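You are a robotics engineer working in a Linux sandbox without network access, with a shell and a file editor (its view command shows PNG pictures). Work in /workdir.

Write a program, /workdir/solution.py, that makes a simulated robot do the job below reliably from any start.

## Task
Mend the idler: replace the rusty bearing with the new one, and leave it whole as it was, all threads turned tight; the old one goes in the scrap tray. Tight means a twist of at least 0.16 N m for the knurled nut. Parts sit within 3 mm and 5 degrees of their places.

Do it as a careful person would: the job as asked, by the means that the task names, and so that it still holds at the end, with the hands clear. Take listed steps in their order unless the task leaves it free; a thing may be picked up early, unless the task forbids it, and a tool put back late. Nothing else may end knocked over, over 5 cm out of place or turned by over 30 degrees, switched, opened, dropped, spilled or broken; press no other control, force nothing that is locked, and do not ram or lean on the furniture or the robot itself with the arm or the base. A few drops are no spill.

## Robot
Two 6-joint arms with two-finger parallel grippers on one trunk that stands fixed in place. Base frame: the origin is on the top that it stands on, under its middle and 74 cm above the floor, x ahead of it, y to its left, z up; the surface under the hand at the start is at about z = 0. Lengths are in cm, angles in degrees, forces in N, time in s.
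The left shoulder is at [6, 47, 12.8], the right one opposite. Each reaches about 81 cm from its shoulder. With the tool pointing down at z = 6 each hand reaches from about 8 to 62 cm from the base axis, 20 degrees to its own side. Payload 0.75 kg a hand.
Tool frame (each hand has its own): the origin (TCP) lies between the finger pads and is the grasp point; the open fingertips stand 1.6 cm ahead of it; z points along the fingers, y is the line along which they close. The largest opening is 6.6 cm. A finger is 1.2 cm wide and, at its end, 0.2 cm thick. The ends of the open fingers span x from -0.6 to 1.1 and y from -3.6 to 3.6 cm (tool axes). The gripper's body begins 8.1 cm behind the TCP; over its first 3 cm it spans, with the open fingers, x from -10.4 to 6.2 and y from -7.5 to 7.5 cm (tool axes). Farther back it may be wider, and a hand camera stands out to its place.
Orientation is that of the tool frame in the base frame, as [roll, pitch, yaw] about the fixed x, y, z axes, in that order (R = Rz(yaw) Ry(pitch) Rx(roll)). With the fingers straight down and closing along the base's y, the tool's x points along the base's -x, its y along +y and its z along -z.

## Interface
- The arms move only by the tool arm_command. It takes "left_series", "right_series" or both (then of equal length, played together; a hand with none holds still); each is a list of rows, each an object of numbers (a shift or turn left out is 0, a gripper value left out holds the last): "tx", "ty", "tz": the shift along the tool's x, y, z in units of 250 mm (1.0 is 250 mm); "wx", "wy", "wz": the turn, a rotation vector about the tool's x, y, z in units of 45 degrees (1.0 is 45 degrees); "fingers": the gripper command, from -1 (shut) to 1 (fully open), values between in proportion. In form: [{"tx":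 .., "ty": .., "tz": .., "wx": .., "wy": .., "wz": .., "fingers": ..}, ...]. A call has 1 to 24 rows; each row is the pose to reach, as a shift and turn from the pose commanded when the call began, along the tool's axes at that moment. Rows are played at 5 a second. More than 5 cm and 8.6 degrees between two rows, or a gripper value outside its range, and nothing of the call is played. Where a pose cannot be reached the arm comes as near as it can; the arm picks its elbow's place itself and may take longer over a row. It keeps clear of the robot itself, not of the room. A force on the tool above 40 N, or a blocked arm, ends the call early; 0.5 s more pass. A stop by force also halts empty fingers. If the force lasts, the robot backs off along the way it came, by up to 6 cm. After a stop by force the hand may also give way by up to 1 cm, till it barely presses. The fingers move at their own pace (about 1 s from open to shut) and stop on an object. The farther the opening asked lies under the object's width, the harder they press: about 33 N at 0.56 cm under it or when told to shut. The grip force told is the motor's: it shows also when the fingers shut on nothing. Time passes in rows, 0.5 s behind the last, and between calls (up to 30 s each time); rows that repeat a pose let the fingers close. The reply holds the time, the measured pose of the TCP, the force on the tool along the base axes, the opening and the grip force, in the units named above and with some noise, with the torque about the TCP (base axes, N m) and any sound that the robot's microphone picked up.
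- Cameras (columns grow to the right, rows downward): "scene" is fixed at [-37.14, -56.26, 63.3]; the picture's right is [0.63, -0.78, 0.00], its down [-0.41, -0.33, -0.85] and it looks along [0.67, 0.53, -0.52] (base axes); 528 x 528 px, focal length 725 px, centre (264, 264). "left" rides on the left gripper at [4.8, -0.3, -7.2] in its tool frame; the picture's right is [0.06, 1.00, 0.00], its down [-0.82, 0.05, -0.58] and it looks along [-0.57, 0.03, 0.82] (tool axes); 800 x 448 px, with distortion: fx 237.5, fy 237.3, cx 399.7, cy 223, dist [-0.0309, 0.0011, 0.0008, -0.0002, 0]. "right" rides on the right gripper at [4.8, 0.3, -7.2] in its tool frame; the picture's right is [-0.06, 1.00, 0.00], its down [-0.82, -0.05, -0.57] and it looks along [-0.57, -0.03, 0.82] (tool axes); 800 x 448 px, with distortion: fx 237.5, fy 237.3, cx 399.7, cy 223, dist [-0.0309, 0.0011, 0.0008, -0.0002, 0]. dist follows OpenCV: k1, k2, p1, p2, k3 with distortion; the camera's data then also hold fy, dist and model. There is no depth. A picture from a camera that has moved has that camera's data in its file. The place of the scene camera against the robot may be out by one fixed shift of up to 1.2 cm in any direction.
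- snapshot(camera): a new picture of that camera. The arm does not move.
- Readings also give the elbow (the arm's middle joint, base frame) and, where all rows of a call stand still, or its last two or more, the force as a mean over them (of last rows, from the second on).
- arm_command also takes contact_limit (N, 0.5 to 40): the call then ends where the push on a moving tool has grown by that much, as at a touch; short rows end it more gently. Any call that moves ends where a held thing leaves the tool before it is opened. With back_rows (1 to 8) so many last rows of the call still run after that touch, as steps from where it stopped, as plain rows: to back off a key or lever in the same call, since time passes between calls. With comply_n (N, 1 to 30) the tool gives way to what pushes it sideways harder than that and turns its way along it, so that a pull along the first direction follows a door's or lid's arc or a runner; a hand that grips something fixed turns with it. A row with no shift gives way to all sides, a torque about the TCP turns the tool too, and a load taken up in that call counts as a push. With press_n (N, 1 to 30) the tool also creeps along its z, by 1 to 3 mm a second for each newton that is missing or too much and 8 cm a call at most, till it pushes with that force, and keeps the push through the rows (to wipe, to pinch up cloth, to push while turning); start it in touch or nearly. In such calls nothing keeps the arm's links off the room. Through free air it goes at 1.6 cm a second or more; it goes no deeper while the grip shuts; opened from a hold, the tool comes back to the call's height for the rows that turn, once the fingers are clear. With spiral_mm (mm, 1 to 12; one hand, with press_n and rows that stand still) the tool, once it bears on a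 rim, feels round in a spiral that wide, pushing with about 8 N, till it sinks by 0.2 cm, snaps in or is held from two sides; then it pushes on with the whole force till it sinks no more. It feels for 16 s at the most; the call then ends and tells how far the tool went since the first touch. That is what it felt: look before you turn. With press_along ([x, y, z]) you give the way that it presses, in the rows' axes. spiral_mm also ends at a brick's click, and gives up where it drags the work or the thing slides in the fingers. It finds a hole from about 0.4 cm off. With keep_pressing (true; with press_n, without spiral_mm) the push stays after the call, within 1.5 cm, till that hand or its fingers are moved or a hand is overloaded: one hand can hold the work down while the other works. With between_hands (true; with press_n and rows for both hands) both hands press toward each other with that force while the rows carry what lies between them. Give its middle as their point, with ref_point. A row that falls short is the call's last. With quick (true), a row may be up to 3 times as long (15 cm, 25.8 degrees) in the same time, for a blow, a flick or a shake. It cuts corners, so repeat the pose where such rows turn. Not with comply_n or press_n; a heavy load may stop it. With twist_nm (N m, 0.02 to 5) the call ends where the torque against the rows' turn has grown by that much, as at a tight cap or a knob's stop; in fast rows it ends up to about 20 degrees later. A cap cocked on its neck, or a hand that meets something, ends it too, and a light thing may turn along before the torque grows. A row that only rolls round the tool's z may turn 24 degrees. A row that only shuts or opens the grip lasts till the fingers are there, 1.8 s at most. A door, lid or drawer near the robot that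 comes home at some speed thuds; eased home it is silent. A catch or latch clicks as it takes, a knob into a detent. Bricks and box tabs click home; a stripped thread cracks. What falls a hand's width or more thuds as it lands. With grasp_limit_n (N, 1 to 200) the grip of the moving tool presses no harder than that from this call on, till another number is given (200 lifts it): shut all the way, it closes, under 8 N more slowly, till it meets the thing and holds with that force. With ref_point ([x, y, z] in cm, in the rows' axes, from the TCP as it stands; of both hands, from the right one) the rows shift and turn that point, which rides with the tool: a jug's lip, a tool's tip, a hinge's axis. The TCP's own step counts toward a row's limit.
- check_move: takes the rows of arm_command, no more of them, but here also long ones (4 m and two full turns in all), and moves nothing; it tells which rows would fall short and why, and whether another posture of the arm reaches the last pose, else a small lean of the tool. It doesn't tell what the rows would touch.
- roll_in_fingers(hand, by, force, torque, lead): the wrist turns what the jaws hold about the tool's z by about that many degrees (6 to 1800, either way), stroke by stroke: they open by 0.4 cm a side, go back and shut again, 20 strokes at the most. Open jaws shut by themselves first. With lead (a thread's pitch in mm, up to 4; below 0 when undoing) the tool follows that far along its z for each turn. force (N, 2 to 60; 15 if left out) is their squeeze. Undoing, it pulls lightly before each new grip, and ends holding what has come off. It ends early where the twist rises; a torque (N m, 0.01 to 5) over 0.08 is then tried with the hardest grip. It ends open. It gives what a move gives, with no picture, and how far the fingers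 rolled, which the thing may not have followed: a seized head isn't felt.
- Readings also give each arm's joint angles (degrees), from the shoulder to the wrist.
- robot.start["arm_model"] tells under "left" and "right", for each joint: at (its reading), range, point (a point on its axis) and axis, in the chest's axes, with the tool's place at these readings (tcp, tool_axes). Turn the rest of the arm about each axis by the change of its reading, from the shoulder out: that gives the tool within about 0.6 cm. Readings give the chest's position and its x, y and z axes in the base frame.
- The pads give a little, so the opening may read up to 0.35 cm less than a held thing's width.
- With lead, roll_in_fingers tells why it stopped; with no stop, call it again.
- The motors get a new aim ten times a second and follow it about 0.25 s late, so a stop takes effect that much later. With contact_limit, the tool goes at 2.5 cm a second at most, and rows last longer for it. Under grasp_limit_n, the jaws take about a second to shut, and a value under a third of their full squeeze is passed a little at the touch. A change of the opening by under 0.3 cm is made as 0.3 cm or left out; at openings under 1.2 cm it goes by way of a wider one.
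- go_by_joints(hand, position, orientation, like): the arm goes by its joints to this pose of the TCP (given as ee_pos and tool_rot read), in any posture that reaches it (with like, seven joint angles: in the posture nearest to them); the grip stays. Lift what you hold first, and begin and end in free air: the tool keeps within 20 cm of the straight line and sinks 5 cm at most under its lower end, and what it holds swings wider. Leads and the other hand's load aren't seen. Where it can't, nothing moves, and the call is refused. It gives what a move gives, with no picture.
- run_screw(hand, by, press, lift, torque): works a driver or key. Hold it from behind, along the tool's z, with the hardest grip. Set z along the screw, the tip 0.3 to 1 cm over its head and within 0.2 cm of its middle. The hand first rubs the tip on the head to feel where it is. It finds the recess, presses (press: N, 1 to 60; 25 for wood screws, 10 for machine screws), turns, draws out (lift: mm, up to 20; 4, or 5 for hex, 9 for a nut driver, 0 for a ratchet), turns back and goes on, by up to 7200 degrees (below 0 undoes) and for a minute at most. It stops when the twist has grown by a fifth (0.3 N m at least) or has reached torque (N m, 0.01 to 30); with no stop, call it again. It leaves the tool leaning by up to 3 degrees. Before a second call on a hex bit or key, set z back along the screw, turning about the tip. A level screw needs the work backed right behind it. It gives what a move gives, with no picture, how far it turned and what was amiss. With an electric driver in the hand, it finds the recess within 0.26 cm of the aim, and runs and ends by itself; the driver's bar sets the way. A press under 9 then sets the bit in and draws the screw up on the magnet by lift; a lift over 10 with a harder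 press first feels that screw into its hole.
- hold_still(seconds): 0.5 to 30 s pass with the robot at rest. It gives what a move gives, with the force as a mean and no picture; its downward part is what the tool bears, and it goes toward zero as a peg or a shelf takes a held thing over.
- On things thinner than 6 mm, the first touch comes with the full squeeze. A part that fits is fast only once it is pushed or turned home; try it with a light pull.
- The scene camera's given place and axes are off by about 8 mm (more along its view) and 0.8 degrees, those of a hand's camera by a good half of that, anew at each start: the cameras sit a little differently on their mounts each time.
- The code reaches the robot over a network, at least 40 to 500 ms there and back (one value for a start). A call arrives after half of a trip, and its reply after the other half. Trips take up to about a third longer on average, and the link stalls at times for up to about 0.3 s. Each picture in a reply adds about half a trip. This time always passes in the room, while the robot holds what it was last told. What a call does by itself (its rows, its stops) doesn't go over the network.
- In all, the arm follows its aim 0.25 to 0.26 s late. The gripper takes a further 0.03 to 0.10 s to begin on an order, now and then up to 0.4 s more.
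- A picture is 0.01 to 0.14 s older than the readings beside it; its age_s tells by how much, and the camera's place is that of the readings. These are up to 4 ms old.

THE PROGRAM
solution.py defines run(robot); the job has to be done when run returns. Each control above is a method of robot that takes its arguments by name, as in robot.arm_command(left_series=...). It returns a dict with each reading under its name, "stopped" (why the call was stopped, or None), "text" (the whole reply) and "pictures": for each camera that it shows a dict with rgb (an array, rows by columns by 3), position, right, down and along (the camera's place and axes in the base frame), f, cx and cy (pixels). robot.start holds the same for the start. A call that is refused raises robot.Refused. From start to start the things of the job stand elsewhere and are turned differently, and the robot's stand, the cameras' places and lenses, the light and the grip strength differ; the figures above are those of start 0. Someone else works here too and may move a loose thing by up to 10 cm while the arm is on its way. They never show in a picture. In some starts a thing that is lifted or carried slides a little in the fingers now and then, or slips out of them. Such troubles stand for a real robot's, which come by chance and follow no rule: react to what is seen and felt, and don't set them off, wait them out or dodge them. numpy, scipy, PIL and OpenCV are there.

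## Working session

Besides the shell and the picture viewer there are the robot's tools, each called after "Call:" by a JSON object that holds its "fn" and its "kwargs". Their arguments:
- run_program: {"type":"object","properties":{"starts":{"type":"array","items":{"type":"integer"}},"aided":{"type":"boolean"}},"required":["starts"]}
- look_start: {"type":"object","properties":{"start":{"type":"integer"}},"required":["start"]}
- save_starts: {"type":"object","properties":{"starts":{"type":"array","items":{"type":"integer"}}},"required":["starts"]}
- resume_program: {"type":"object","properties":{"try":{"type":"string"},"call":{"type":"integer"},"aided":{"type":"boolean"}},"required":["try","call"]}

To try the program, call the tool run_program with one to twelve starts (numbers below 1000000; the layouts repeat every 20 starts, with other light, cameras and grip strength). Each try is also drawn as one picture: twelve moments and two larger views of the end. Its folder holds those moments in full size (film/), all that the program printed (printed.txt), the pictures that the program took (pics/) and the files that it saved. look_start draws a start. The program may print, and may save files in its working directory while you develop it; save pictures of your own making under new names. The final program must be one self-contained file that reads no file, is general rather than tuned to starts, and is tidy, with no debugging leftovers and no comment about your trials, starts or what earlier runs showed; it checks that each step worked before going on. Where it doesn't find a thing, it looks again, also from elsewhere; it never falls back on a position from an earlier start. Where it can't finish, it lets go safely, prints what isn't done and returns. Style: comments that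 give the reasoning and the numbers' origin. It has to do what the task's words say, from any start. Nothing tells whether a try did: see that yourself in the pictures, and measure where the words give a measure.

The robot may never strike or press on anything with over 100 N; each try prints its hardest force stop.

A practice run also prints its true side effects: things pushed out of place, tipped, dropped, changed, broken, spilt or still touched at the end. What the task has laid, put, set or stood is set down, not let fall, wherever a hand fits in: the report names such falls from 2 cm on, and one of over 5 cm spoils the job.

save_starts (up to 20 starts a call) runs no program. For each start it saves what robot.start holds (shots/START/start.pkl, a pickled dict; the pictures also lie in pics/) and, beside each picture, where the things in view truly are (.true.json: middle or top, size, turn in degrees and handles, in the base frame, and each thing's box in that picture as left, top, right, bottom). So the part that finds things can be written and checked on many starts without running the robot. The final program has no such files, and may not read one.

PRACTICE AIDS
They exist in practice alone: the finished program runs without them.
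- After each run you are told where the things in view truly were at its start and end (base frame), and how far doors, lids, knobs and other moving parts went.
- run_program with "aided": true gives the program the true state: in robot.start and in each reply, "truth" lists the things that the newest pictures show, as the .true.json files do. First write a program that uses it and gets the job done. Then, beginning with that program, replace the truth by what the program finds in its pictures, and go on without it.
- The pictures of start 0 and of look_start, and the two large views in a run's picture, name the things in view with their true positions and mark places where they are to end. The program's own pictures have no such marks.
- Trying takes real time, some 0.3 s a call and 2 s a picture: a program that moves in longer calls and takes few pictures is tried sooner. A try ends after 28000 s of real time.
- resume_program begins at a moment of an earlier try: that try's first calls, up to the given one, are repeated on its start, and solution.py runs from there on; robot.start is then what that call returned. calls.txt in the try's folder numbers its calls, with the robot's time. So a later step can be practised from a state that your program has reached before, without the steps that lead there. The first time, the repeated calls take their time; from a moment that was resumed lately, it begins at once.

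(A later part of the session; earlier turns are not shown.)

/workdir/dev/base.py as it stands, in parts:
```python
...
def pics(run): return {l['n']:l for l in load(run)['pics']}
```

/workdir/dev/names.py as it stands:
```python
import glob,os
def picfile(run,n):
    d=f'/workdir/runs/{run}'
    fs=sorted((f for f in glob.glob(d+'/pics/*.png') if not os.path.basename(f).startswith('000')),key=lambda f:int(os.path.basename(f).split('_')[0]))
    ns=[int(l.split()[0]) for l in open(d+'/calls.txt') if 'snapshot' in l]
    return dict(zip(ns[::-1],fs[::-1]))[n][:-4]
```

```bash
cd /workdir && cat src/c_arm.py
```

```text
# ------------------------------------------------------------------- one arm

class Arm:
    """One arm, steered by where its fingertips truly are.

    A Kalman filter on sightings of the bracket estimates `errors`: 0-5 the joints'
    zero offsets, 6-8 the camera's turn on its mount, 9 the hand's length, 10-15 the
    shift and turn that remain in the present posture, 16-18 the bracket's shift and
    yaw. The joints trail their commands by gravity and friction; `lag` leads them
    by as much, so it has to know the `way` that each joint last turned.
    """
    POSTURE = np.array([.1, .1, .1, .15, .15, .15])
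    SPRING = np.radians([43, 265, 227, 10, 37, 10])  # N m for a degree between command and reading
    REACH = 59.7  # shoulder to wrist; nearer to 60.6, where the elbow is straight, fine moves go astray

    def __init__(self, robot, side):
        self.robot, self.side = robot, side
        self.home = pose(pointing_down(180), [35, .8 * SHOULDER[side][1], 28])  # over everything, out of the other's way
        self.part = self.held = None  # what the jaws hold, and its pose in the hand
        self.first_opening = self.first_held = None  # as they were when the jaws shut
        self.lost = None  # a part that has slipped out and is yet to be traced
        self.anchor = self.sighted_at = None
        self.load = 0.
        self.lean_back = 17  # keeps the elbow over the arm's foot; a wall may stand right behind that
        self.way = np.array([0, 1, 1, 0, 0, 0.])
        self.take(robot.start)
        self.resync()
        self.mount = inv(read_pose(robot.start, side)) @ Picture(robot.start['pictures'][side]).told
        self.errors = np.zeros(19)
        self.errors[9] = .15
        self.doubt = np.diag(np.r_[1, .5, .5, 2.2, 2.2, 2.2, .35, .35, .1, .15, self.POSTURE, 0, 0, 0] ** 2)

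    # Where things are

    def tool(self, errors=None):
        e = self.errors if errors is None else errors
        M = forward(self.side, self.q + e[:6]) @ pose(None, TIP + [0, 0, e[9]])
        return pose(twist(e[10:16])[:3, :3] @ M[:3, :3], M[:3, 3] + e[10:13])

    def lens(self, errors=None):
        e = self.errors if errors is None else errors
        return twist(np.r_[0, 0, 0, e[6:9]]) @ pose(None, -TIP) @ self.mount

    def camera(self, errors=None):
        return self.tool(errors) @ self.lens(errors)

    def held_height(self):
        return (self.tool() @ self.held)[2, 3]

    def bracket(self, errors=None):
        e = self.errors if errors is None else errors
        return self.anchor @ pose(rz(e[18]), [e[16], e[17], 0])

    def expect_bracket(self, M):
        """Starts afresh from a rough pose of the bracket."""
        self.anchor = M
        self.errors[16:] = self.doubt[16:] = self.doubt[:, 16:] = 0
        self.doubt[16:, 16:] = np.diag([2., 2, 6]) ** 2

    def on_shaft(self, z):
        return pose(None, self.bracket()[:3, 3] + [0, 0, z])

    def joints_for(self, M):
        e = self.errors
        M = pose(twist(e[10:16])[:3, :3].T @ M[:3, :3], M[:3, 3] - e[10:13])
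        return backward(self.side, M @ pose(None, -TIP - [0, 0, e[9]])) - e[:6]

    def heading(self, place):
        """The yaw at which the wrist is in the middle of its roll."""
        return azimuth(SHOULDER[self.side][:2] - place[:2])

    def distance(self, place):
        return norm(SHOULDER[self.side][:2] - place[..., :2], axis=-1)

    def behind_post(self, place):
        """The post stands 47 cm from the shoulder: an arm stretched that far has to stay ahead of it."""
        return (self.distance(place) > 36) & (place[..., 0] < 6)

    def reaches(self, M, spare=0.):
        _, shoulder, elbow = self.joints_for(M)[:3]
        stretch = (UPPER_ARM + FOREARM) * np.cos(np.radians(elbow - KINK) / 2)
        return shoulder > -self.lean_back and elbow > KINK and stretch < self.REACH - spare

    def leaned_in(self, M, spare=0.):
        """M, turned about the fingertips as far as it takes to reach it."""
        axis = rz(self.heading(M[:3, 3])) @ [0, 1 if self.distance(M[:3, 3]) > 35 else -1, 0]
        for tilt in np.arange(0, 46, .25):
            leaned = pose(twist(np.r_[0, 0, 0, tilt * axis])[:3, :3] @ M[:3, :3], M[:3, 3])
            if self.reaches(leaned, spare):
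                return leaned
        raise Trouble(f'the {self.side} arm cannot reach {np.round(M[:3, 3])}')

    # Seeing

    def snap(self):
        picture = Picture(self.robot.snapshot(camera=self.side)['pictures'][self.side])
        picture.blank_fingers(self.mount, self.opening)
        return picture

    def sight(self, picture, cylinders, moved=.03, start=None):
        """Updates `errors` from the bracket's plate, which may have slid by about
        `moved` since it was last seen. Tells whether the plate was found."""
        if self.sighted_at is not None:
            # What was learnt about one posture fades over some 25 cm of travel.
            keep = np.exp(-.03 - norm(gap(self.sighted_at, self.tool()) * [1, 1, 1, .2, .2, .2]) / 25)
            fade = np.r_[np.ones(10), np.full(6, keep), np.ones(3)]
            self.errors, self.doubt = self.errors * fade, self.doubt * np.outer(fade, fade)
            self.doubt[10:16, 10:16] += np.diag(self.POSTURE ** 2) * (1 - keep ** 2)
        self.sighted_at = self.tool()
        doubt = self.doubt + np.diag(np.r_[np.zeros(16), moved, moved, 8 * moved] ** 2)

        def expected(errors):
            return inv(self.camera(errors)) @ self.bracket(errors)

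        guess = expected(self.errors)
        J = np.array([gap(guess, expected(self.errors + e * 1e-3)) / 1e-3 for e in np.eye(19)]).T
        S = J @ doubt @ J.T
        start, spans = (guess, (6, 3, 2)) if start is None else (start, (10, 6, 3, 2))
        M, information, found = fit_plate(picture, start, guess, inv(S), spans, cylinders)
        if found:
            gain = doubt @ J.T @ inv(S)
            for _ in range(3):
                self.errors = self.errors + gain @ gap(expected(self.errors), M)
            self.doubt = doubt - gain @ (S - inv(inv(S) + information)) @ gain.T
        return found

    # Commands

    def take(self, reply):
        self.q = backward(self.side, read_pose(reply, self.side))
        self.opening, self.stopped = reply[self.side + '_opening'], reply.get('stopped')
        self.twist = reply[self.side + '_wrist_torque'][2]

    def check_grip(self):
        """The jaws close in when a part slips out. After the pulley they may stop on its washer, 0.25 narrower."""
        if self.part and self.opening < self.first_opening - (.15 if self.part is STACK else .5):
            self.lost, self.part, self.load = self.part, None, 0.
            if self.lost is STACK and self.opening > WASHER.width - .3:
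                self.part, self.first_opening = WASHER, self.opening
                self.held = self.first_held = self.held @ pose(None, [0, 0, WASHER.seat - STACK.seat])
            raise Trouble(f'the {self.lost.name} slipped out of the {self.side} hand')

    def give(self, q):
        """Degrees by which the joints give way to 1 N pulling the hand down."""
        return np.degrees(jacobian(self.side, q)[2]) / 100 / self.SPRING

    def lag(self, q, way):
        """Command minus reading, measured in slow moves of each joint both ways."""
        back = np.array([-.16, -1.4 - 1.6 * np.sin(np.radians(q[1] + KINK)), -.85, -.17, -.25, -.22])
        forth = np.array([.16, -.12, .08, .17, .25, .22])
        return (back + forth) / 2 + way * (forth - back) / 2 + self.load * self.give(q)

    def resync(self):
        self.command = self.q + self.lag(self.q, self.way)

    def call(self, rows, **options):
        try:
            self.take(self.robot.arm_command(**{self.side + '_series': rows}, **options))
        except self.robot.Refused as refusal:
            raise Trouble(f'a move was refused ({refusal})') from refusal
        if self.stopped:
            self.way[:3] = 0
            self.resync()
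            if 'blocked' in self.stopped and self.q[1] < -9:
                self.lean_back = min(self.lean_back, -self.q[1] - 4)
        self.check_grip()

    def send(self, commands, quick=False):
        """Plays joint commands, with rows put between where a step would be refused."""
        path, last = [], self.command
        for q in commands:
            step = gap(forward(self.side, last), forward(self.side, q))
            count = int(max(norm(step[:3]) / 4.5, norm(step[3:]) / (24 if quick else 8))) + 1
            path += list(np.linspace(last, q, count + 1)[1:])
            last = q
        for first in range(0, len(path), 24):
            origin = forward(self.side, self.command)
            steps = [gap(origin, forward(self.side, q)) / [25, 25, 25, 45, 45, 45] for q in path[first:first + 24]]
            self.command = path[first:first + 24][-1]
            self.call([dict(zip(('tx', 'ty', 'tz', 'wx', 'wy', 'wz'), step.tolist())) for step in steps], quick=quick)
            if self.stopped:
                return
        if np.abs(self.command - self.q).max() > 8:
            self.resync()

    def play(self, poses, free=True):
        """Takes the fingertips through these poses, leaning the hand where it must. In free
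        air, a miss at the end means that the command is not where it was thought to be."""
        commands, last, command, run = [], self.q, self.command, np.zeros(6)
        for M in poses:
            q = self.joints_for(self.leaned_in(M))
            q[5] = np.clip(last[5] + wrap(q[5] - last[5]), -ROLL_LIMIT, ROLL_LIMIT)
            moves = np.abs(q - last) > .02
            way = np.where(moves, np.sign(q - last), self.way)
            run = np.where(way == self.way, run, 0) + np.abs(q - last) * moves
            self.way, last = way, np.where(moves, q, last)
            command = np.where(moves, q + self.lag(q, way), command)
            command[2] = max(command[2], KINK + 6)
            commands.append(command)
        self.send(commands + [command])
        if free and not self.stopped:
            miss = self.q + self.lag(self.q, self.way) - self.command
            self.command = np.clip(self.command + miss * (run > .3) * np.where(np.abs(miss) > .5, .8, .3),
                                   self.q + self.lag(self.q, -1) - .5, self.q + self.lag(self.q, 1) + .5)

    def line(self, A, B, step):
        """Poses from A to B, easing in and out. The roll goes the way round that
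        stays within the wrist's range."""
        rolls = [self.joints_for(M)[5] for M in (A, B)]
        A, B = A @ pose(rz(-rolls[0])), B @ pose(rz(-rolls[1]))
        d = gap(A, B)
        count = int(max(norm(d[:3]) / step, (norm(d[3:]) + abs(rolls[1] - rolls[0])) / 7)) + 1
        shares = np.arange(1, count + 1) / count
        if count > 2:
            shares = np.r_[.4 / count, shares[:-1], 1 - .45 / count, 1 - .15 / count, 1]
        return [A @ twist(d * k) @ pose(rz(rolls[0] + k * (rolls[1] - rolls[0]))) for k in shares]

    def move(self, goal, step=1., free=True):
        self.play(self.line(self.tool(), goal, step), free)

    def rise(self, dz, step=1.):
        self.move(raised(self.tool(), dz), step)

    def settle(self, goal, level=.05, upright=.12):
        """Nudges the fingertips to within `level` sideways and `upright` in height."""
        goal = self.leaned_in(goal)
        for _ in range(9):
            miss = gap(self.tool(), goal)
            if norm(miss[:2]) < level and abs(miss[2]) < upright and norm(miss[3:5]) < 15 * level:
                return
            self.nudge(goal, upright)

    def nudge(self, goal, upright):
        """Each joint that is stirred adds scatter, more so if it has to turn back,
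        so the set of joints with the least expected miss is chosen."""
        weight = np.array([1, 1, .06 / upright, .08, .08, .03])
        J, now = jacobian(self.side, self.q) * weight[:, None], self.tool()
        miss = np.r_[goal[:3, 3] - now[:3, 3], rotvec(goal @ inv(now))] * weight
        options = []
        for choice in range(1, 64):
            used, d = (choice >> np.arange(6) & 1) > 0, np.zeros(6)
            d[used] = np.linalg.solve(J[:, used].T @ J[:, used] + 3e-4 * np.eye(used.sum()), J[:, used].T @ miss)
            scatter = np.where(np.sign(d) == self.way, 1, 1.5) * [.06, .09, .1, .07, .12, .1] * used
            options.append((norm(J @ d - miss) ** 2 + norm(J * scatter) ** 2, choice, d))
        d = min(options)[2]
        way = np.where(d != 0, np.sign(d), self.way)
        change = .85 * d + .9 * (self.lag(self.q, way) - self.lag(self.q, self.way))
        self.way = way
        # A degree beyond the friction is some 15 N, should the hand be against something.
        least, most = self.q + d + self.lag(self.q, -1) - 1, self.q + d + self.lag(self.q, 1) + 1
        self.send([np.clip(self.command + k * change, least, most) for k in (.7, 1, 1)])

    def lower(self, goal):
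        """Goes down to the goal in steps. Tells whether something bore the hand first."""
        z = self.tool()[2, 3]
        while z > goal[2, 3] + .01:
            z = max(z - .15, goal[2, 3])
            self.play([at_height(goal, z)], free=False)
            if self.stopped or self.tool()[2, 3] > z + .22:
                return True
        return False

    def press(self, newtons, drop=0.):
        """Goes down by `drop` and bears on what is there, or below 0 pulls up. The elbow does it, as
        the forearm is about level at the nut. The shoulder is left to its friction, so it can't creep."""
        q = self.q.copy()
        q[[2, 4]] += np.linalg.pinv(jacobian(self.side, q)[:3, [2, 4]]) @ [0, 0, -drop]
        self.way[:5] = 0, 0, np.sign(newtons), 0, -np.sign(drop)
        self.send([q + self.lag(q, self.way) - newtons * self.give(q)] * 2)

    def roll(self, by, step=20., **options):
        """Turns the last joint alone, clockwise from above, and tells how far it went."""
        before = self.q[5]
        by = np.clip(before + by, -ROLL_LIMIT, ROLL_LIMIT) - before
        count = min(int(abs(by) / step) + 1, 23)
        self.command = self.command + [0, 0, 0, 0, 0, by]
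        self.way[5] = np.sign(by)
        self.call([dict(wz=float(by * min(k / count, 1) / 45)) for k in range(1, count + 2)], **options)
        return self.q[5] - before

    def jaws(self, width, **options):
        """At full stretch the joints' friction alone can read as 40 N, which halts the jaws."""
        for _ in range(4):
            self.call([dict(fingers=float(np.clip(width / 3.3 - 1, -1, 1)))] * 3, **options)
            if not self.stopped:
                return
        raise Trouble(f'the {self.side} jaws do not move')

    def grip(self, part, M, newtons):
        """Shuts on a part at M, and tells whether the jaws stopped at its width."""
        self.jaws(0, grasp_limit_n=newtons)
        if abs(self.opening - part.width) > .19:
            return False
        # The jaws centre the part and square it along their y.
        D = inv(self.tool()) @ M
        self.held = pose(np.diag([1., -1, -1]) @ ry(azimuth([-D[2, 2], D[0, 2]])), D[:3, 3] * [1, 0, 1])
        self.part, self.first_opening, self.first_held = part, self.opening, self.held
        return True

    def release(self, width):
        self.part = None
        self.jaws(width)
        self.load = 0.

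    def let_go(self, width):
        """Takes the push off the hand first, so that it doesn't jump as the jaws open."""
        self.load = 0.
        self.way[1:3] = 0
        self.send([self.q + self.lag(self.q, self.way)] * 2)
        self.release(width)
```

```bash
cd /workdir && cat src/b_vis.py
```

```text
# ---------------------------------------------------------------- the things
# Sizes were measured with the hand cameras. A part's frame lies in the middle of
# its underside. `rings` are its sharp circular edges as (radius, height), `solid`
# the cylinders (radius, from, to) that can hide them, `grip` the height of the
# fingertips when it is held, `width` the opening read then, and `seat` the height
# of its underside on the shaft. It is recognised where a `share` of its rings lies
# on edges; the pulley's steps, all one grey, show least. Only the nut has other
# rings from `below`. A ring counts where the sine of its `slant` to the view is large enough.

Part = namedtuple('Part', 'name rings solid grip width seat colour share below slant', defaults=[(), .35])
NUT = Part('nut', ((1.365, 1.53), (.405, 1.53)), ((1.365, .5, 1.53), (.8, 0, 1.53)), .6, 2.54, 10.1, 'grey', .7,
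           ((1.365, .5), (.8, 0), (.49, 0)))
WASHER = Part('washer', ((1.605, .4), (.46, .4)), ((1.605, 0, .4),), 0, 3.03, 9.67, 'grey', .55)
NEW = Part('new bearing', ((1.48, 1.1), (.62, 1.1)), ((1.48, 0, 1.1),), .25, 2.83, 2.8, 'grey', .52)
OLD = NEW._replace(name='rusty bearing', colour='rust')
# The pulley is gripped by its hub. The bush and the washer ride on it, fenced in by the fingers.
STACK = Part('pulley', ((4.41, 1.42), (3.635, 2.87), (2.81, 4.12), (1.605, 6.17)),
             ((4.41, 0, 1.42), (3.635, 1.42, 2.87), (2.81, 2.87, 4.12), (1.605, 4.12, 6.17)), 4.35, 3.28, 3.9, 'grey', .4)
BARE_PULLEY = STACK._replace(rings=STACK.rings[:3])
# Between the jaws the washer has play, and the new bearing is near enough to show its chamfers.
WHEN_HELD = {STACK: BARE_PULLEY, NEW: NEW._replace(rings=((1.445, 1.1), (.66, 1.1)))}

PLATE, BOARD, TRAY = (8., 5.2, 1.65), (7., 5., .9), (6., 4.5, 2.6)  # half length, half width, top
PEG, TRAY_FLOOR = (.6, 1.5), .4  # radius and top of the peg in the board's middle
PLATE_FOOT = .38  # the plate's sides end this far above the table
PLATE_HOLES = [(a * 6.2, b * 3.4) for a in (-1, 1) for b in (-1, 1)]
SHAFT = [(2.2, 1.65, 2.8), (.6, 2.8, 10.9)]
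SHAFT_STEP, STUD_TOP = 9.8, 10.9

# Outline of the +y finger's end as the hand camera sees it, in tool axes with the
# jaws shut, and the middle of the fingertips, which is the point that is steered.
FINGER = np.array([[1.37, 1.64, -1.44], [.89, .01, 1.56], [-.11, -.01, 1.40], [-1.21, .30, -1.48]])
TIP = np.array([.38, 0, 1.5])


# -------------------------------------------------------------------- vision
# In this section M is always the pose of the thing in the camera's frame.

class Picture:
    """A picture with its lens. Colours are judged against the table's wood,
    which takes out the camera's colour cast and the light's strength."""

    def __init__(self, data):
        self.image = data['rgb'].astype(np.float32)
        U, _, Vt = np.linalg.svd(np.array([data['right'], data['down'], data['along']], float).T)
        self.told = pose(U @ Vt, data['position'])
        self.focal = np.array([data['f'], data.get('fy', data['f'])])
        self.centre = np.array([data['cx'], data['cy']])
        self.distortion = np.array(data.get('dist', np.zeros(5)), float)
        self.blind = np.zeros(self.image.shape[:2], np.uint8)
        some = self.image[::3, ::3].reshape(-1, 3) + 1
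        red, yellow = np.log(some[:, 0] / some[:, 1]), np.log(some[:, 1] / some[:, 2])
        wooden = (yellow > .35) & (yellow < 1) & (red > .05) & (red < .45) & (some[:, 0] > 70)
        self.wood = np.median(some[wooden], 0) if wooden.sum() > 50 else np.array([150., 120, 75])

    def tones(self, rgb):
        """Brightness, redness and yellowness as logarithms; wood has 0 for each."""
        L = np.log((np.maximum(rgb, 0) + 3) / (self.wood + 3))
        return L[..., 1], L[..., 0] - L[..., 1], L[..., 1] - L[..., 2]

    def project(self, P):
        z = np.maximum(P[..., 2], 1e-3)
        x, y = P[..., 0] / z, P[..., 1] / z
        k1, k2, p1, p2, k3 = self.distortion
        r2 = np.minimum(x * x + y * y, 6)
        g = 1 + r2 * (k1 + r2 * (k2 + r2 * k3))
        return np.stack([x * g + 2 * p1 * x * y + p2 * (r2 + 2 * x * x),
                         y * g + 2 * p2 * x * y + p1 * (r2 + 2 * y * y)], -1) * self.focal + self.centre

    def sample(self, uv):
        uv = uv.astype(np.float32)
        return cv2.remap(self.image, uv[..., 0], uv[..., 1], cv2.INTER_CUBIC, borderMode=cv2.BORDER_REPLICATE)

    def shows(self, uv, margin=4):
        """Which of these pixels lie in the picture and not behind the fingers."""
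        rows, columns = self.blind.shape
        u, v = np.clip(uv[..., 0], 0, columns - 1), np.clip(uv[..., 1], 0, rows - 1)
        return ((u > margin) & (u < columns - 1 - margin) & (v > margin) & (v < rows - 1 - margin)
                & (self.blind[v.astype(int), u.astype(int)] == 0))

    def blank_fingers(self, mount, opening):
        for sign in (-1, 1):
            outline = np.vstack([[1.9, 3.3, -4.3], FINGER, [-2.1, .5, -4.]])
            uv = self.project(carry(inv(mount), (outline + [0, opening / 2, 0]) * [1, sign, 1]))
            edge = self.centre[0] + sign * 900
            cv2.fillPoly(self.blind, [np.int32(np.r_[uv, [[uv[-1, 0], 600], [edge, 600], [edge, uv[0, 1]]]])], 1)
        self.blind = cv2.dilate(self.blind, np.ones((7, 7), np.uint8))

    def plan(self, M, z, half, cell):
        """The plane at height z of frame M seen from above: its tones, which cells
        the picture shows, and the cells' coordinates along either axis."""
        grid = np.arange(-half, half + cell / 2, cell)
        X, Y = np.meshgrid(grid, grid)
        P = carry(M, np.stack([X, Y, np.full_like(X, z)], -1))
        uv = self.project(P)
        seen = self.shows(uv, 1) & (P[..., 2] > .3 * norm(P, axis=-1))
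        return self.tones(cv2.GaussianBlur(self.sample(uv), (0, 0), .8)), seen, grid


def painted(tones, colour):
    """Which pixels have this colour; each limit lies midway between neighbours."""
    bright, red, yellow = tones
    green = (.5 * yellow - red > .14) & (bright > -1.5)
    if colour == 'green':
        return green
    if colour == 'red':
        return (red > .3) & (bright > -2.3)
    if colour == 'rust':
        return (red > .17) & (red - yellow < .5)
    if colour == 'grey':
        return (yellow < -.15) & (red < .1) & (bright > -1.4) & ~green
    warm = (red > -.12) & (red < .25) & (yellow > -.15)
    if colour == 'brown':
        return warm & (red > .03) & (bright < -.35)
    return warm & (bright > -.9)


def blurred(mask, kernel):
    """The share of the kernel that the mask fills, for every place."""
    kernel = kernel.astype(np.float32)
    return cv2.filter2D(mask.astype(np.float32), -1, kernel / kernel.sum(), borderType=cv2.BORDER_CONSTANT)


def find_slab(picture, M, size, colour, half, yaws, cell=.25):
    """Place and yaw, in frame M, of a coloured oblong with wood round it, and a
    score that is 1 where all of that is seen."""
    length, width, top = size
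    tones, seen, grid = picture.plan(M, top, half, cell)
    own = seen & painted(tones, colour)
    sign = own * 1. - (seen & painted(tones, 'wood') & ~own)
    X, Y = np.meshgrid(*[cell * np.arange(-(11 // cell), 11 // cell + 1)] * 2)
    best = -np.inf, None
    for yaw in yaws:
        u, v = np.abs(np.tensordot(rz(yaw)[:2, :2].T, [X, Y], 1))
        inner = (u < length) & (v < width)
        rim = (u < length + 1.2) & (v < width + 1.2) & ~inner
        score = .7 * blurred(sign, inner) - .3 * blurred(sign, rim)
        i, j = np.unravel_index(score.argmax(), score.shape)
        if score[i, j] > best[0]:
            best = score[i, j], pose(rz(yaw), [grid[j], grid[i], 0])
    return best[::-1]


def circle(radius, z, count, middle=(0, 0)):
    """Points and tangents of a level circle."""
    a = np.arange(count) * 2 * np.pi / count
    c, s, flat = np.cos(a), np.sin(a), np.zeros(count)
    return np.c_[middle[0] + radius * c, middle[1] + radius * s, flat + z], np.c_[-s, c, flat]


def hidden(P, eye, cylinders, grow=0.):
    """Which points the cylinders round the z axis hide from the eye."""
    d = eye - P
    d[np.abs(d[:, 2]) < 1e-9, 2] = 1e-9
    nearest = -(P[:, :2] * d[:, :2]).sum(1) / np.maximum((d[:, :2] ** 2).sum(1), 1e-9)
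    out = np.zeros(len(P), bool)
    for radius, low, high in cylinders:
        ends = np.sort([(low + .01 - P[:, 2]) / d[:, 2], (high - .01 - P[:, 2]) / d[:, 2]], 0).clip(0, 1)
        t = np.clip(nearest, *ends)
        out |= (ends[1] > ends[0]) & (norm(P[:, :2] + t[:, None] * d[:, :2], axis=1) < radius + grow - .002)
    return out


def across(picture, M, P, tangents):
    """Pixels of edge points, and the edge's normal there."""
    uv = picture.project(carry(M, P))
    t = picture.project(carry(M, P + .01 * tangents)) - uv
    return uv, np.c_[-t[:, 1], t[:, 0]] / (norm(t, axis=1)[:, None] + 1e-12)


def find_edges(picture, M, P, tangents, span, strength):
    """Looks `span` pixels to either side of each edge point for the peak of
    strength(colours, their slope). Gives its pixel, the normal and its height."""
    uv, n = across(picture, M, P, tangents)
    s = np.arange(-span - 4, span + 4.01, .5)
    line, along = uv[:, None] + s[None, :, None] * n[:, None], n[:, None, ::-1] * [1, -1]
    colours = sum(picture.sample(line + k * along) for k in (-.8, 0, .8)) / 3
    g = strength(colours, 2 * gaussian_filter1d(colours, 1.2, axis=1, order=1))
    peak = (g >= np.roll(g, 1, 1)) & (g >= np.roll(g, -1, 1)) & (np.abs(s) <= span)
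    k = np.where(peak, g * np.exp(-.5 * (s / (1.2 * span)) ** 2), -1e9).argmax(1).clip(1, len(s) - 2)
    i = np.arange(len(P))
    a, b, c = g[i, k - 1], g[i, k], g[i, k + 1]
    offset = s[k] + .5 * np.clip(.5 * (a - c) / np.minimum(a - 2 * b + c, -1e-6), -.5, .5)
    return uv + offset[:, None] * n, n, b * peak[i, k]


def brighter(colours, slope):
    return slope[..., 0]


def any_change(colours, slope):
    return norm(slope, axis=2) / (norm(colours.mean(1), axis=1)[:, None] + 25)


def align(picture, M, P, pixels, normals, span, guess, weight):
    """Robust least squares: the pose that brings the points P onto the edges found,
    held toward `guess` by `weight`. Also the misses and the pose's information."""
    def misses(M):
        return ((picture.project(carry(M, P)) - pixels) * normals).sum(1)

    for _ in range(4):
        r = misses(M)
        J = np.array([(misses(M @ step) - r) / 1e-3 for step in SMALL_STEPS]).T
        w = 1 / max(span / 4, .6) ** 2 / (1 + (r / max(span / 6, .3)) ** 2)
        information = J.T @ (J * w[:, None])
        M = M @ twist(-np.linalg.solve(information + weight, J.T @ (w * r) + weight @ gap(guess, M)))
    return M, np.abs(misses(M)), information


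SMALL_STEPS = [twist(e * 1e-3) for e in np.eye(6)]


def within(*spread):
    return np.diag(1 / np.array(spread, float) ** 2)


def fit_plate(picture, M, guess, weight, spans, cylinders):
    """Fits the bracket's outline and its four holes. Gives the pose, its
    information, and whether enough of the outline was found."""
    def green_to_wood(colours, slope):
        _, red, yellow = picture.tones(gaussian_filter1d(colours, 1.5, axis=1))
        fits = (np.roll(red, 6, 1) < -.17) & (np.roll(red, -5, 1) > -.12) & (np.roll(yellow, -5, 1) > -.15)
        return slope[..., 0] * fits

    def clear(P, grow):
        return ~hidden(P, eye, cylinders, grow) & picture.shows(picture.project(carry(M, P)))

    for span in spans:
        eye, P, tangents = inv(M)[:3, 3], [], []
        for k in range(4):
            out, half = PLATE[k % 2], PLATE[1 - k % 2]
            normal, along = rz(90 * k).T[:2]
            # A side that faces the camera meets the wood at its foot.
            z = PLATE_FOOT if eye @ normal > out else PLATE[2]
            s = np.arange(.4 - half, half - .39, .3)
            P.append(normal * out + s[:, None] * along + [0, 0, z])
            tangents.append(np.tile(along, (len(s), 1)))
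        P, tangents = np.vstack(P), np.vstack(tangents)
        due = clear(P, .25)
        if due.sum() < 25:
            return M, None, False
        pixels, normals, strength = find_edges(picture, M, P[due], tangents[due], span, green_to_wood)
        good = (strength > 3) & picture.shows(pixels)
        found = [(P[due][good], pixels[good], normals[good])]
        for hole in PLATE_HOLES if span <= 3 else ():
            P, tangents = circle(.44, PLATE[2], 8, hole)
            if clear(P, .15).all():
                pixels, normals, strength = find_edges(picture, M, P, tangents, 1.5, lambda c, slope: slope[..., 1])
                if strength.min() > 5:
                    found.append((P, pixels, normals))
        M, miss, information = align(picture, M, *map(np.vstack, zip(*found)), span, guess, weight)
    return M, information, (miss[:good.sum()] < .6).sum() >= max(25, .6 * due.sum())


def outline(picture, M, part):
    """The points of a part's rings that can be seen, with their tangents. Rings seen
    nearly edge-on are left out, as any straight edge would fit them."""
    eye = inv(M)[:3, 3]
    rings = part.below if part.below and eye[2] < 0 else part.rings
    P, tangents = map(np.vstack, zip(*(circle(r, z, int(16 + 20 * min(r, 2))) for r, z in rings)))
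    seen = (~hidden(P, eye, part.solid) & picture.shows(picture.project(carry(M, P)))
            & (np.abs(eye[2] - P[:, 2]) > part.slant * norm(eye - P, axis=1)))
    return P[seen], tangents[seen]


def fit_part(picture, part, guess, spread, search=0.):
    """Fits a part's rings, first trying level shifts of up to `search` cm.
    Gives the pose and the share of the visible rings that lies on edges."""
    M = guess
    P, tangents = outline(picture, M, part)
    if len(P) < 25:
        return M, 0.
    if search:
        pixel = norm(M[:3, 3]) / picture.focal[0]
        grid = np.arange(-search, search + pixel, max(1.5 * pixel, search / 20))
        shifts = np.array([[a, b, 0] if part.slant else [0, a, b] for a in grid for b in grid])
        n, uv = across(picture, M, P, tangents)[1], picture.project(carry(M, P + shifts[:, None]))
        a, b = picture.sample(uv + 1.5 * n), picture.sample(uv - 1.5 * n)
        score = np.minimum(norm(a - b, axis=2) / (norm(a + b, axis=2) + 50), .15).mean(1)
        M = M @ pose(None, shifts[score.argmax()])
    for span in (4, 2.5, 1.5):
        P, tangents = outline(picture, M, part)
        if len(P) < 25:
            return M, 0.
        pixels, normals, strength = find_edges(picture, M, P, tangents, span, any_change)
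        good = strength > .04
        M, miss, _ = align(picture, M, P[good], pixels[good], normals[good], span, guess, within(*spread))
    return M, np.exp(-.5 * (miss / .45) ** 2).sum() / len(P)


def postures(part, face):
    """How a part may lie with the middle of its widest face at this place: flat, propped up, or on its head."""
    axes = [np.eye(3)] + [rz(yaw) @ ry(13 if part is STACK else 30) for yaw in range(0, 360, 90)]
    poses = [pose(axis, face) @ pose(None, [0, 0, -part.solid[0][2]]) for axis in axes]
    return poses + [pose(rx(180), face)] * bool(part.below)


def on_edge(part, place):
    """How a part may stand on its edge at this place on the table."""
    radius, low, high = part.solid[0]
    return [pose(rz(yaw), [*place[:2], 0]) @ pose(ry(90), [-(low + high) / 2, 0, radius]) for yaw in range(0, 360, 20)]


def rims_of(part):
    """A part on its edge shows from above as a band between its two rims; its faces mirror the table."""
    radius, low, high = part.solid[0]
    return part._replace(rings=((radius, low), (radius, high)) + part.below[1:2], below=(), slant=0, share=.5)


def upper_face(part, M):
    return carry(M, [0, 0, part.solid[0][2] * (M[2, 2] > 0)])


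def find_blobs(picture, camera, part, near, cell=.25):
    """Places within 16 cm of `near` where a disc of the part's colour stands out, best first."""
    radius, _, top = part.solid[0]
    around = pose(None, [*near[:2], .4])  # midway between the table and the board's top
    tones, seen, grid = picture.plan(inv(camera) @ around, top, 16, cell)
    mask = seen & painted(tones, part.colour)
    r = np.hypot(*np.meshgrid(*[cell * np.arange(-((radius + 1.5) // cell), (radius + 1.5) // cell + 1)] * 2))
    score = blurred(mask, (r < radius) & (r > .4 * radius)) - blurred(mask, (r > radius + .4) & (r < radius + 1.3))
    peaks = np.argwhere((score == cv2.dilate(score, np.ones((9, 9)))) & (score > .25))
    return [carry(around, [grid[j], grid[i], 0]) for i, j in sorted(peaks, key=lambda p: -score[tuple(p)])[:6]]


def best(fits, least):
    """Of (share, pose) pairs, the pose with the greatest share, or None if that is too small."""
    return max([(least, None)] + fits, key=lambda fit: fit[0])[1]


def fit_fingers(picture, mount, opening):
    """Corrects the camera's pose on the gripper from the fingers' outline, dark
    against the table. Gives None where the outline isn't clear."""
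    P, tangents = [], []
    for sign in (-1, 1):
        V = (FINGER + [0, opening / 2, 0]) * [1, sign, 1]
        for k, stretch in enumerate(((.35, .92, 16), (.2, .8, 8), (.08, .8, 16))):
            d = V[k + 1] - V[k]
            P.append(V[k] + np.linspace(*stretch)[:, None] * d)
            tangents.append(np.tile(sign * d / norm(d), (stretch[2], 1)))
    P, tangents, M = np.vstack(P), np.vstack(tangents), inv(mount)
    grid = np.arange(-1.5, 1.51, .15)
    shifts = np.array(np.meshgrid(grid, grid, grid[::2])).reshape(3, -1).T
    n, uv = across(picture, M, P, tangents)[1], picture.project(carry(M, P)[None] + shifts[:, None])
    a, b = picture.sample(uv + 3 * n)[..., 0], picture.sample(uv - 3 * n)[..., 0]
    M = pose(None, shifts[np.clip((a - b) / (a + b + 20), -.25, .25).mean(1).argmax()]) @ M
    for span in (5, 3, 2):
        pixels, normals, strength = find_edges(picture, M, P, tangents, span, brighter)
        good = strength > 4
        M, miss, _ = align(picture, M, P[good], pixels[good], normals[good], span, inv(mount), within(9, 9, 9, .3, .3, .3))
    return inv(M) if (miss < .7).sum() > .75 * len(P) else None
```

```bash
cd /workdir && ls runs | grep 038 && cat dev/pm.py && cat dev/tr.sh && cat dev/jb.py && dev/tr.sh 038_start133 355 400 xxxx 220 | grep -v " \. tip" | head -70
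```

```text
038_start120
038_start121
038_start124
038_start127
038_start130
038_start132
038_start133
038_start134
038_start136
038_start137
038_start145
038_start165
import sys,cv2,numpy as np,glob
# pm.py out scale cols box run:n ...
out,sc,cols,box=sys.argv[1],float(sys.argv[2]),int(sys.argv[3]),sys.argv[4]
ims=[]; exec(open('/workdir/dev/names.py').read())
for a in sys.argv[5:]:
    if ':' in a: run,a=a.split(':')
    im=cv2.imread(picfile(run,int(a))+'.png')
    if box!='-':
        x0,y0,x1,y1=map(int,box.split(',')); im=im[y0:y1,x0:x1]
    im=cv2.resize(im,None,fx=sc,fy=sc,interpolation=cv2.INTER_CUBIC if sc>=1 else cv2.INTER_AREA)
    cv2.putText(im,f"{run} {a}",(3,14),0,.45,(0,255,255),1); ims.append(im)
while len(ims)%cols: ims.append(ims[0]*0)
cv2.imwrite(out,np.vstack([np.hstack(ims[i:i+cols]) for i in range(0,len(ims),cols)]))
#!/bin/bash
# tr.sh run from to [exclude-regex] [width]
awk -v a=$2 -v b=$3 '$1+0>=a && $1+0<=b' /workdir/runs/$1/trace.txt | sed -E 's/ +/ /g; s/^ //; s/^([0-9]+) [0-9.]+ /\1 /; s/= None //; s/lean /l/; s/(right|left), //; s/\[ /[/g; s/ \]/]/g; s/(settle|move|go)\([^)]*\)/\1/' | grep -vE "> |release|best_yaw|${4:-NOTHING}" | cut -c1-${5:-150}
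exec(open('/workdir/dev/base.py').read()); exec(open('/workdir/src/c_arm.py').read()); exec(open('/workdir/src/d_job.py').read())
h=open('/workdir/dev/harness.py').read(); exec(h[h.index('PARTS ='):h.index('SHORT =')])
def job_at(run,step): return restore(None,pickle.load(open(f'/workdir/runs/{run}/ck_{step}.pkl','rb')))
356 TRUE new bearing [14.5, 0.6, 3.4] 0 0
356 sighted True shift [-0.01 -0.02 0.01]
356 < slide = 1.84 tip [-0.09 0.22 2.54] l0.5 q5 -1 open 2.74 Mz 0.14 part [-0.05 0.01 1.84]/0.2 
359 move tip [-0.12 0.21 12.86] l0.3 q5 -1 open 4.05 Mz 0.02 
360 sighted True shift [-0.06 0.03 -0.06]
360 height_on_shaft(new bearing, 0.10) = 2.79 tip [-0.13 0.14 12.8] l0.4 q5 -1 open 4.05 Mz 0.02 
360 ===== stackon
362 go tip [0.11 21.39 16.06] l0.4 q5 2 open 4.96 Mz 0.01 
363 spot() = [15.04 19.91 -0.05]/0.4 
363 < search = [15.04 19.91 -0.05]/0.4 tip [0.11 21.39 16.06] l0.4 q5 2 open 4.96 Mz 0.01 
364 go tip [0.8 19.64 12.32] l0.5 q5 2 open 4.96 Mz 0.01 
365 washer_offset(pic, [13.72 23.76 20.18]/36.3, [15.04 19.91 -0.05]/0.4) = [-0.01 0.01 -0.1] tip [0.8 19.64 12.32] l0.5 q5 2 open 4.96 Mz 0.01 
367 go tip [0.54 19.54 9.31] l0.6 q5 2 open 4.96 Mz 0.00 
368 refit() = ([15.02 19.94 -0.05]/0.5,0.55) 
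369 move tip [0.66 19.58 6.77] l0.1 q5 2 open 4.96 Mz 0.03 
369 settle tip [0.66 19.58 6.77] l0.1 q5 2 open 4.96 Mz 0.03 
370 refit() = ([15.04 19.96 -0.06]/0.2,0.54) 
371 move tip [0.73 19.61 4.28] l0.1 q5 2 open 4.96 Mz 0.02 
379 settle tip [0.71 19.69 4.22] l0.1 q5 2 open 4.96 Mz 0.02 
380 refit() = ([15.03 19.97 -0.06]/0.1,0.65) 
381 grip(pulley, [15.03 19.97 -0.06]/0.1, 200) = True tip [0.75 19.62 4.26] l0.4 q5 2 open 3.21 Mz 0.06 part [0.82 19.39 -0.06]/0.1 
382 move tip [0.75 19.67 6.11] l0.3 q5 2 open 3.21 Mz 0.05 part [0.82 19.45 1.79]/0.0 
383 TRUE step pulley [15.3, 20.1, 4.3] 0 0
383 TRUE flanged bush [15.3, 20.1, 6.3] 0 0
383 TRUE end washer [15.4, 20.1, 7.8] 0 0
383 measure_held(left) = True tip [0.75 19.67 6.11] l0.3 q5 2 open 3.21 Mz 0.05 part [0.83 19.47 1.81]/0.2 held [-0.2 0.02 4.3]/0.3
383 < grasp = True tip [0.75 19.67 6.11] l0.3 q5 2 open 3.21 Mz 0.05 part [0.83 19.47 1.81]/0.2 
383 < pick tip [0.75 19.67 6.11] l0.3 q5 2 open 3.21 Mz 0.05 part [0.83 19.47 1.81]/0.2 
384 measure_held(left) = True tip [0.75 19.67 6.11] l0.3 q5 2 open 3.21 Mz 0.05 part [0.83 19.47 1.82]/0.2 held [-0.2 0.02 4.3]/0.3
386 go tip [-0.13 0.15 16.27] l0.4 q5 -1 open 3.21 Mz 0.04 part [-0.1 -0.05 11.97]/0.2 
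387 TRUE step pulley [14.5, 0.5, 14.5] 0 0
387 TRUE flanged bush [14.5, 0.5, 16.5] 0 0
387 TRUE end washer [14.5, 0.5, 18.0] 0 0
387 sighted False shift [0. -0. -0.]
388 go tip [-0.74 5.1 23.83] l0.3 q5 2 open 3.21 Mz 0.02 part [-0.68 4.93 19.53]/0.6 
389 TRUE step pulley [13.9, 5.5, 22.1] 1 0
389 TRUE flanged bush [13.9, 5.5, 24.1] 1 0
389 TRUE end washer [13.9, 5.4, 25.5] 1 0
389 spot_slab() = ([2.14 0.29 0.]/0.0,0.10) 
390 go tip [12.81 30.43 23.91] l1.5 q5 2 open 3.21 Mz 0.02 part [12.89 30.39 19.61]/1.7 
391 TRUE step pulley [27.5, 30.9, 22.1] 2 0
391 TRUE flanged bush [27.5, 30.9, 24.1] 2 0
391 TRUE end washer [27.6, 30.9, 25.6] 2 0
391 spot_slab() = ([14.04 1.48 0.]/0.0,0.78) 
392 go tip [-1.12 6.11 24.2] l0.4 q5 2 open 3.21 Mz -0.01 part [-1.04 5.91 19.9]/0.5 
393 TRUE step pulley [13.5, 6.5, 22.5] 0 0
393 TRUE flanged bush [13.5, 6.5, 24.5] 0 0
393 TRUE end washer [13.5, 6.4, 25.9] 0 0
393 spot_slab() = ([4.45 18.22 0.]/0.0,0.10) 
394 go tip [-0.75 25.93 23.48] l13.7 q5 2 open 3.21 Mz -0.06 part [-1.01 26.71 19.26]/13.9 
395 TRUE step pulley [13.7, 26.7, 21.7] 14 0
395 TRUE flanged bush [13.9, 26.3, 23.7] 14 0
395 TRUE end washer [14.0, 25.9, 25.1] 14 0
395 spot_slab() = ([10.74 3.35 0.]/0.0,0.34) 
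396 go tip [-3.95 8.1 24.18] l0.3 q5 2 open 3.21 Mz 0.04 part [-3.9 7.9 19.88]/0.4 
397 TRUE step pulley [10.7, 8.5, 22.4] 0 0
397 TRUE flanged bush [10.7, 8.5, 24.4] 0 0
397 TRUE end washer [10.7, 8.4, 25.9] 0 0
397 spot_slab() = ([21.23 24.12 0.]/0.0,0.10) 
399 go tip [20.91 31.81 24.15] l0.4 q5 2 open 3.21 Mz 0.01 part [21.07 31.72 19.85]/0.4 
400 TRUE step pulley [35.6, 32.3, 22.3] 1 0
400 TRUE flanged bush [35.7, 32.3, 24.3] 1 0
400 TRUE end washer [35.7, 32.3, 25.8] 1 0
400 spot_slab() = ([14.7 1.11 0.]/0.0,0.60) 
```

```bash
cd /workdir && cat dev/base.py && cat dev/traced.py && cat dev/build.py
```

```text
import pickle,sys,glob
exec(open('/workdir/src/a_geo.py').read()); exec(open('/workdir/src/b_vis.py').read())
np.set_printoptions(precision=2,suppress=True,linewidth=200)
def load(f): return pickle.load(open(f'/workdir/runs/{f}/log.pkl','rb'))
def pic_of(l):
    p=Picture(l['p'])
    if 'mount' in l: p.blank_fingers(l['mount'],l['open'])
    return p
def tru(l,name):
    for t in l['truth'] or []:
        if name in t['name'] and 'centre' in t: return t
def draw(p,M,part,half=60,sc=3,txt=''):
    P,_=outline(p,M,part); uv=p.project(carry(M,P)); c=p.project(carry(M,[[0,0,part.solid[-1][2]/2]]))[0]
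    A=np.array([[sc,0,sc*(half-c[0])],[0,sc,sc*(half-c[1])]],float)
    im=cv2.warpAffine(np.uint8(p.image[...,::-1]).copy(),A,(int(2*half*sc),)*2,flags=cv2.INTER_CUBIC)
    for u in uv@A[:,:2].T+A[:,2]: cv2.circle(im,tuple(np.int32(u*16)),12,(0,255,0),-1,cv2.LINE_AA,4)
    cv2.putText(im,txt,(3,14),0,.45,(0,255,255),1); return im
def montage(ims,cols,out):
    while len(ims)%cols: ims.append(ims[0]*0)
    cv2.imwrite(out,np.vstack([np.hstack(ims[i:i+cols]) for i in range(0,len(ims),cols)]))
import json; exec(open("/workdir/dev/names.py").read())
def logpic(run,l,mask=True):
    f=picfile(run,l["n"])
    d=json.load(open(f+'.json')); d['rgb']=cv2.imread(f+'.png')[...,::-1].copy(); p=Picture(d)
    if mask: p.blank_fingers(l['mount'],l['open'])
    return p
def pics(run): return {l['n']:l for l in load(run)['pics']}
HEADS='calibrate search examine pick grasp lay grip_on_shaft regrip_nut slide hover recover approach tighten'
LINES='go spot_slab spot spot_on_edge measure_held free_place height_on_shaft nut_is_free best_yaw spin_nut refit washer_offset'
import sys,pickle,os
# build.py [final] | [resume=TRY:STEP] [until=STEP] [verbose]
opt=dict((a.split('=')+[''])[:2] for a in sys.argv[1:])
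s=''.join(open(f'/workdir/src/{f}.py').read() for f in ('a_geo','b_vis','c_arm','d_job'))
if 'final' not in opt:
    res=None
    if 'resume' in opt:
        t,st=opt['resume'].split(':'); res=('/workdir/runs/'+t,st)
        print('call',pickle.load(open(f'{res[0]}/ck_{st}.pkl','rb'))['n'])
    s+=f"\nRESUME={res!r}; UNTIL={opt.get('until','')!r}; VERBOSE={'verbose' in opt}\n"
    s+=open('/workdir/dev/traced.py').read()+open('/workdir/dev/harness.py').read()
    if 'extra' in opt: s+=open('/workdir/dev/'+opt['extra']).read()
open('/workdir/solution.py','w').write(s); compile(s,'solution.py','exec')
```

```bash
cd /workdir && python3 - <<'E'
exec(open('dev/base.py').read())
P=pics('038_start133')
print([n for n in P if 120<n<165])
print(P[387].keys())
E
python3 dev/pm.py tmp/a.png 1 2 - 038_start133:387 389 391 157 2>&1 | tail -1
```

```text
[125, 128, 130, 132, 135, 137, 139, 141, 143, 145, 147, 149, 151, 153, 155, 157, 160]
dict_keys(['n', 'side', 'cam', 'tool', 'B', 'open', 'mount', 'lens', 'held', 'part', 'truth', 'fn'])
```

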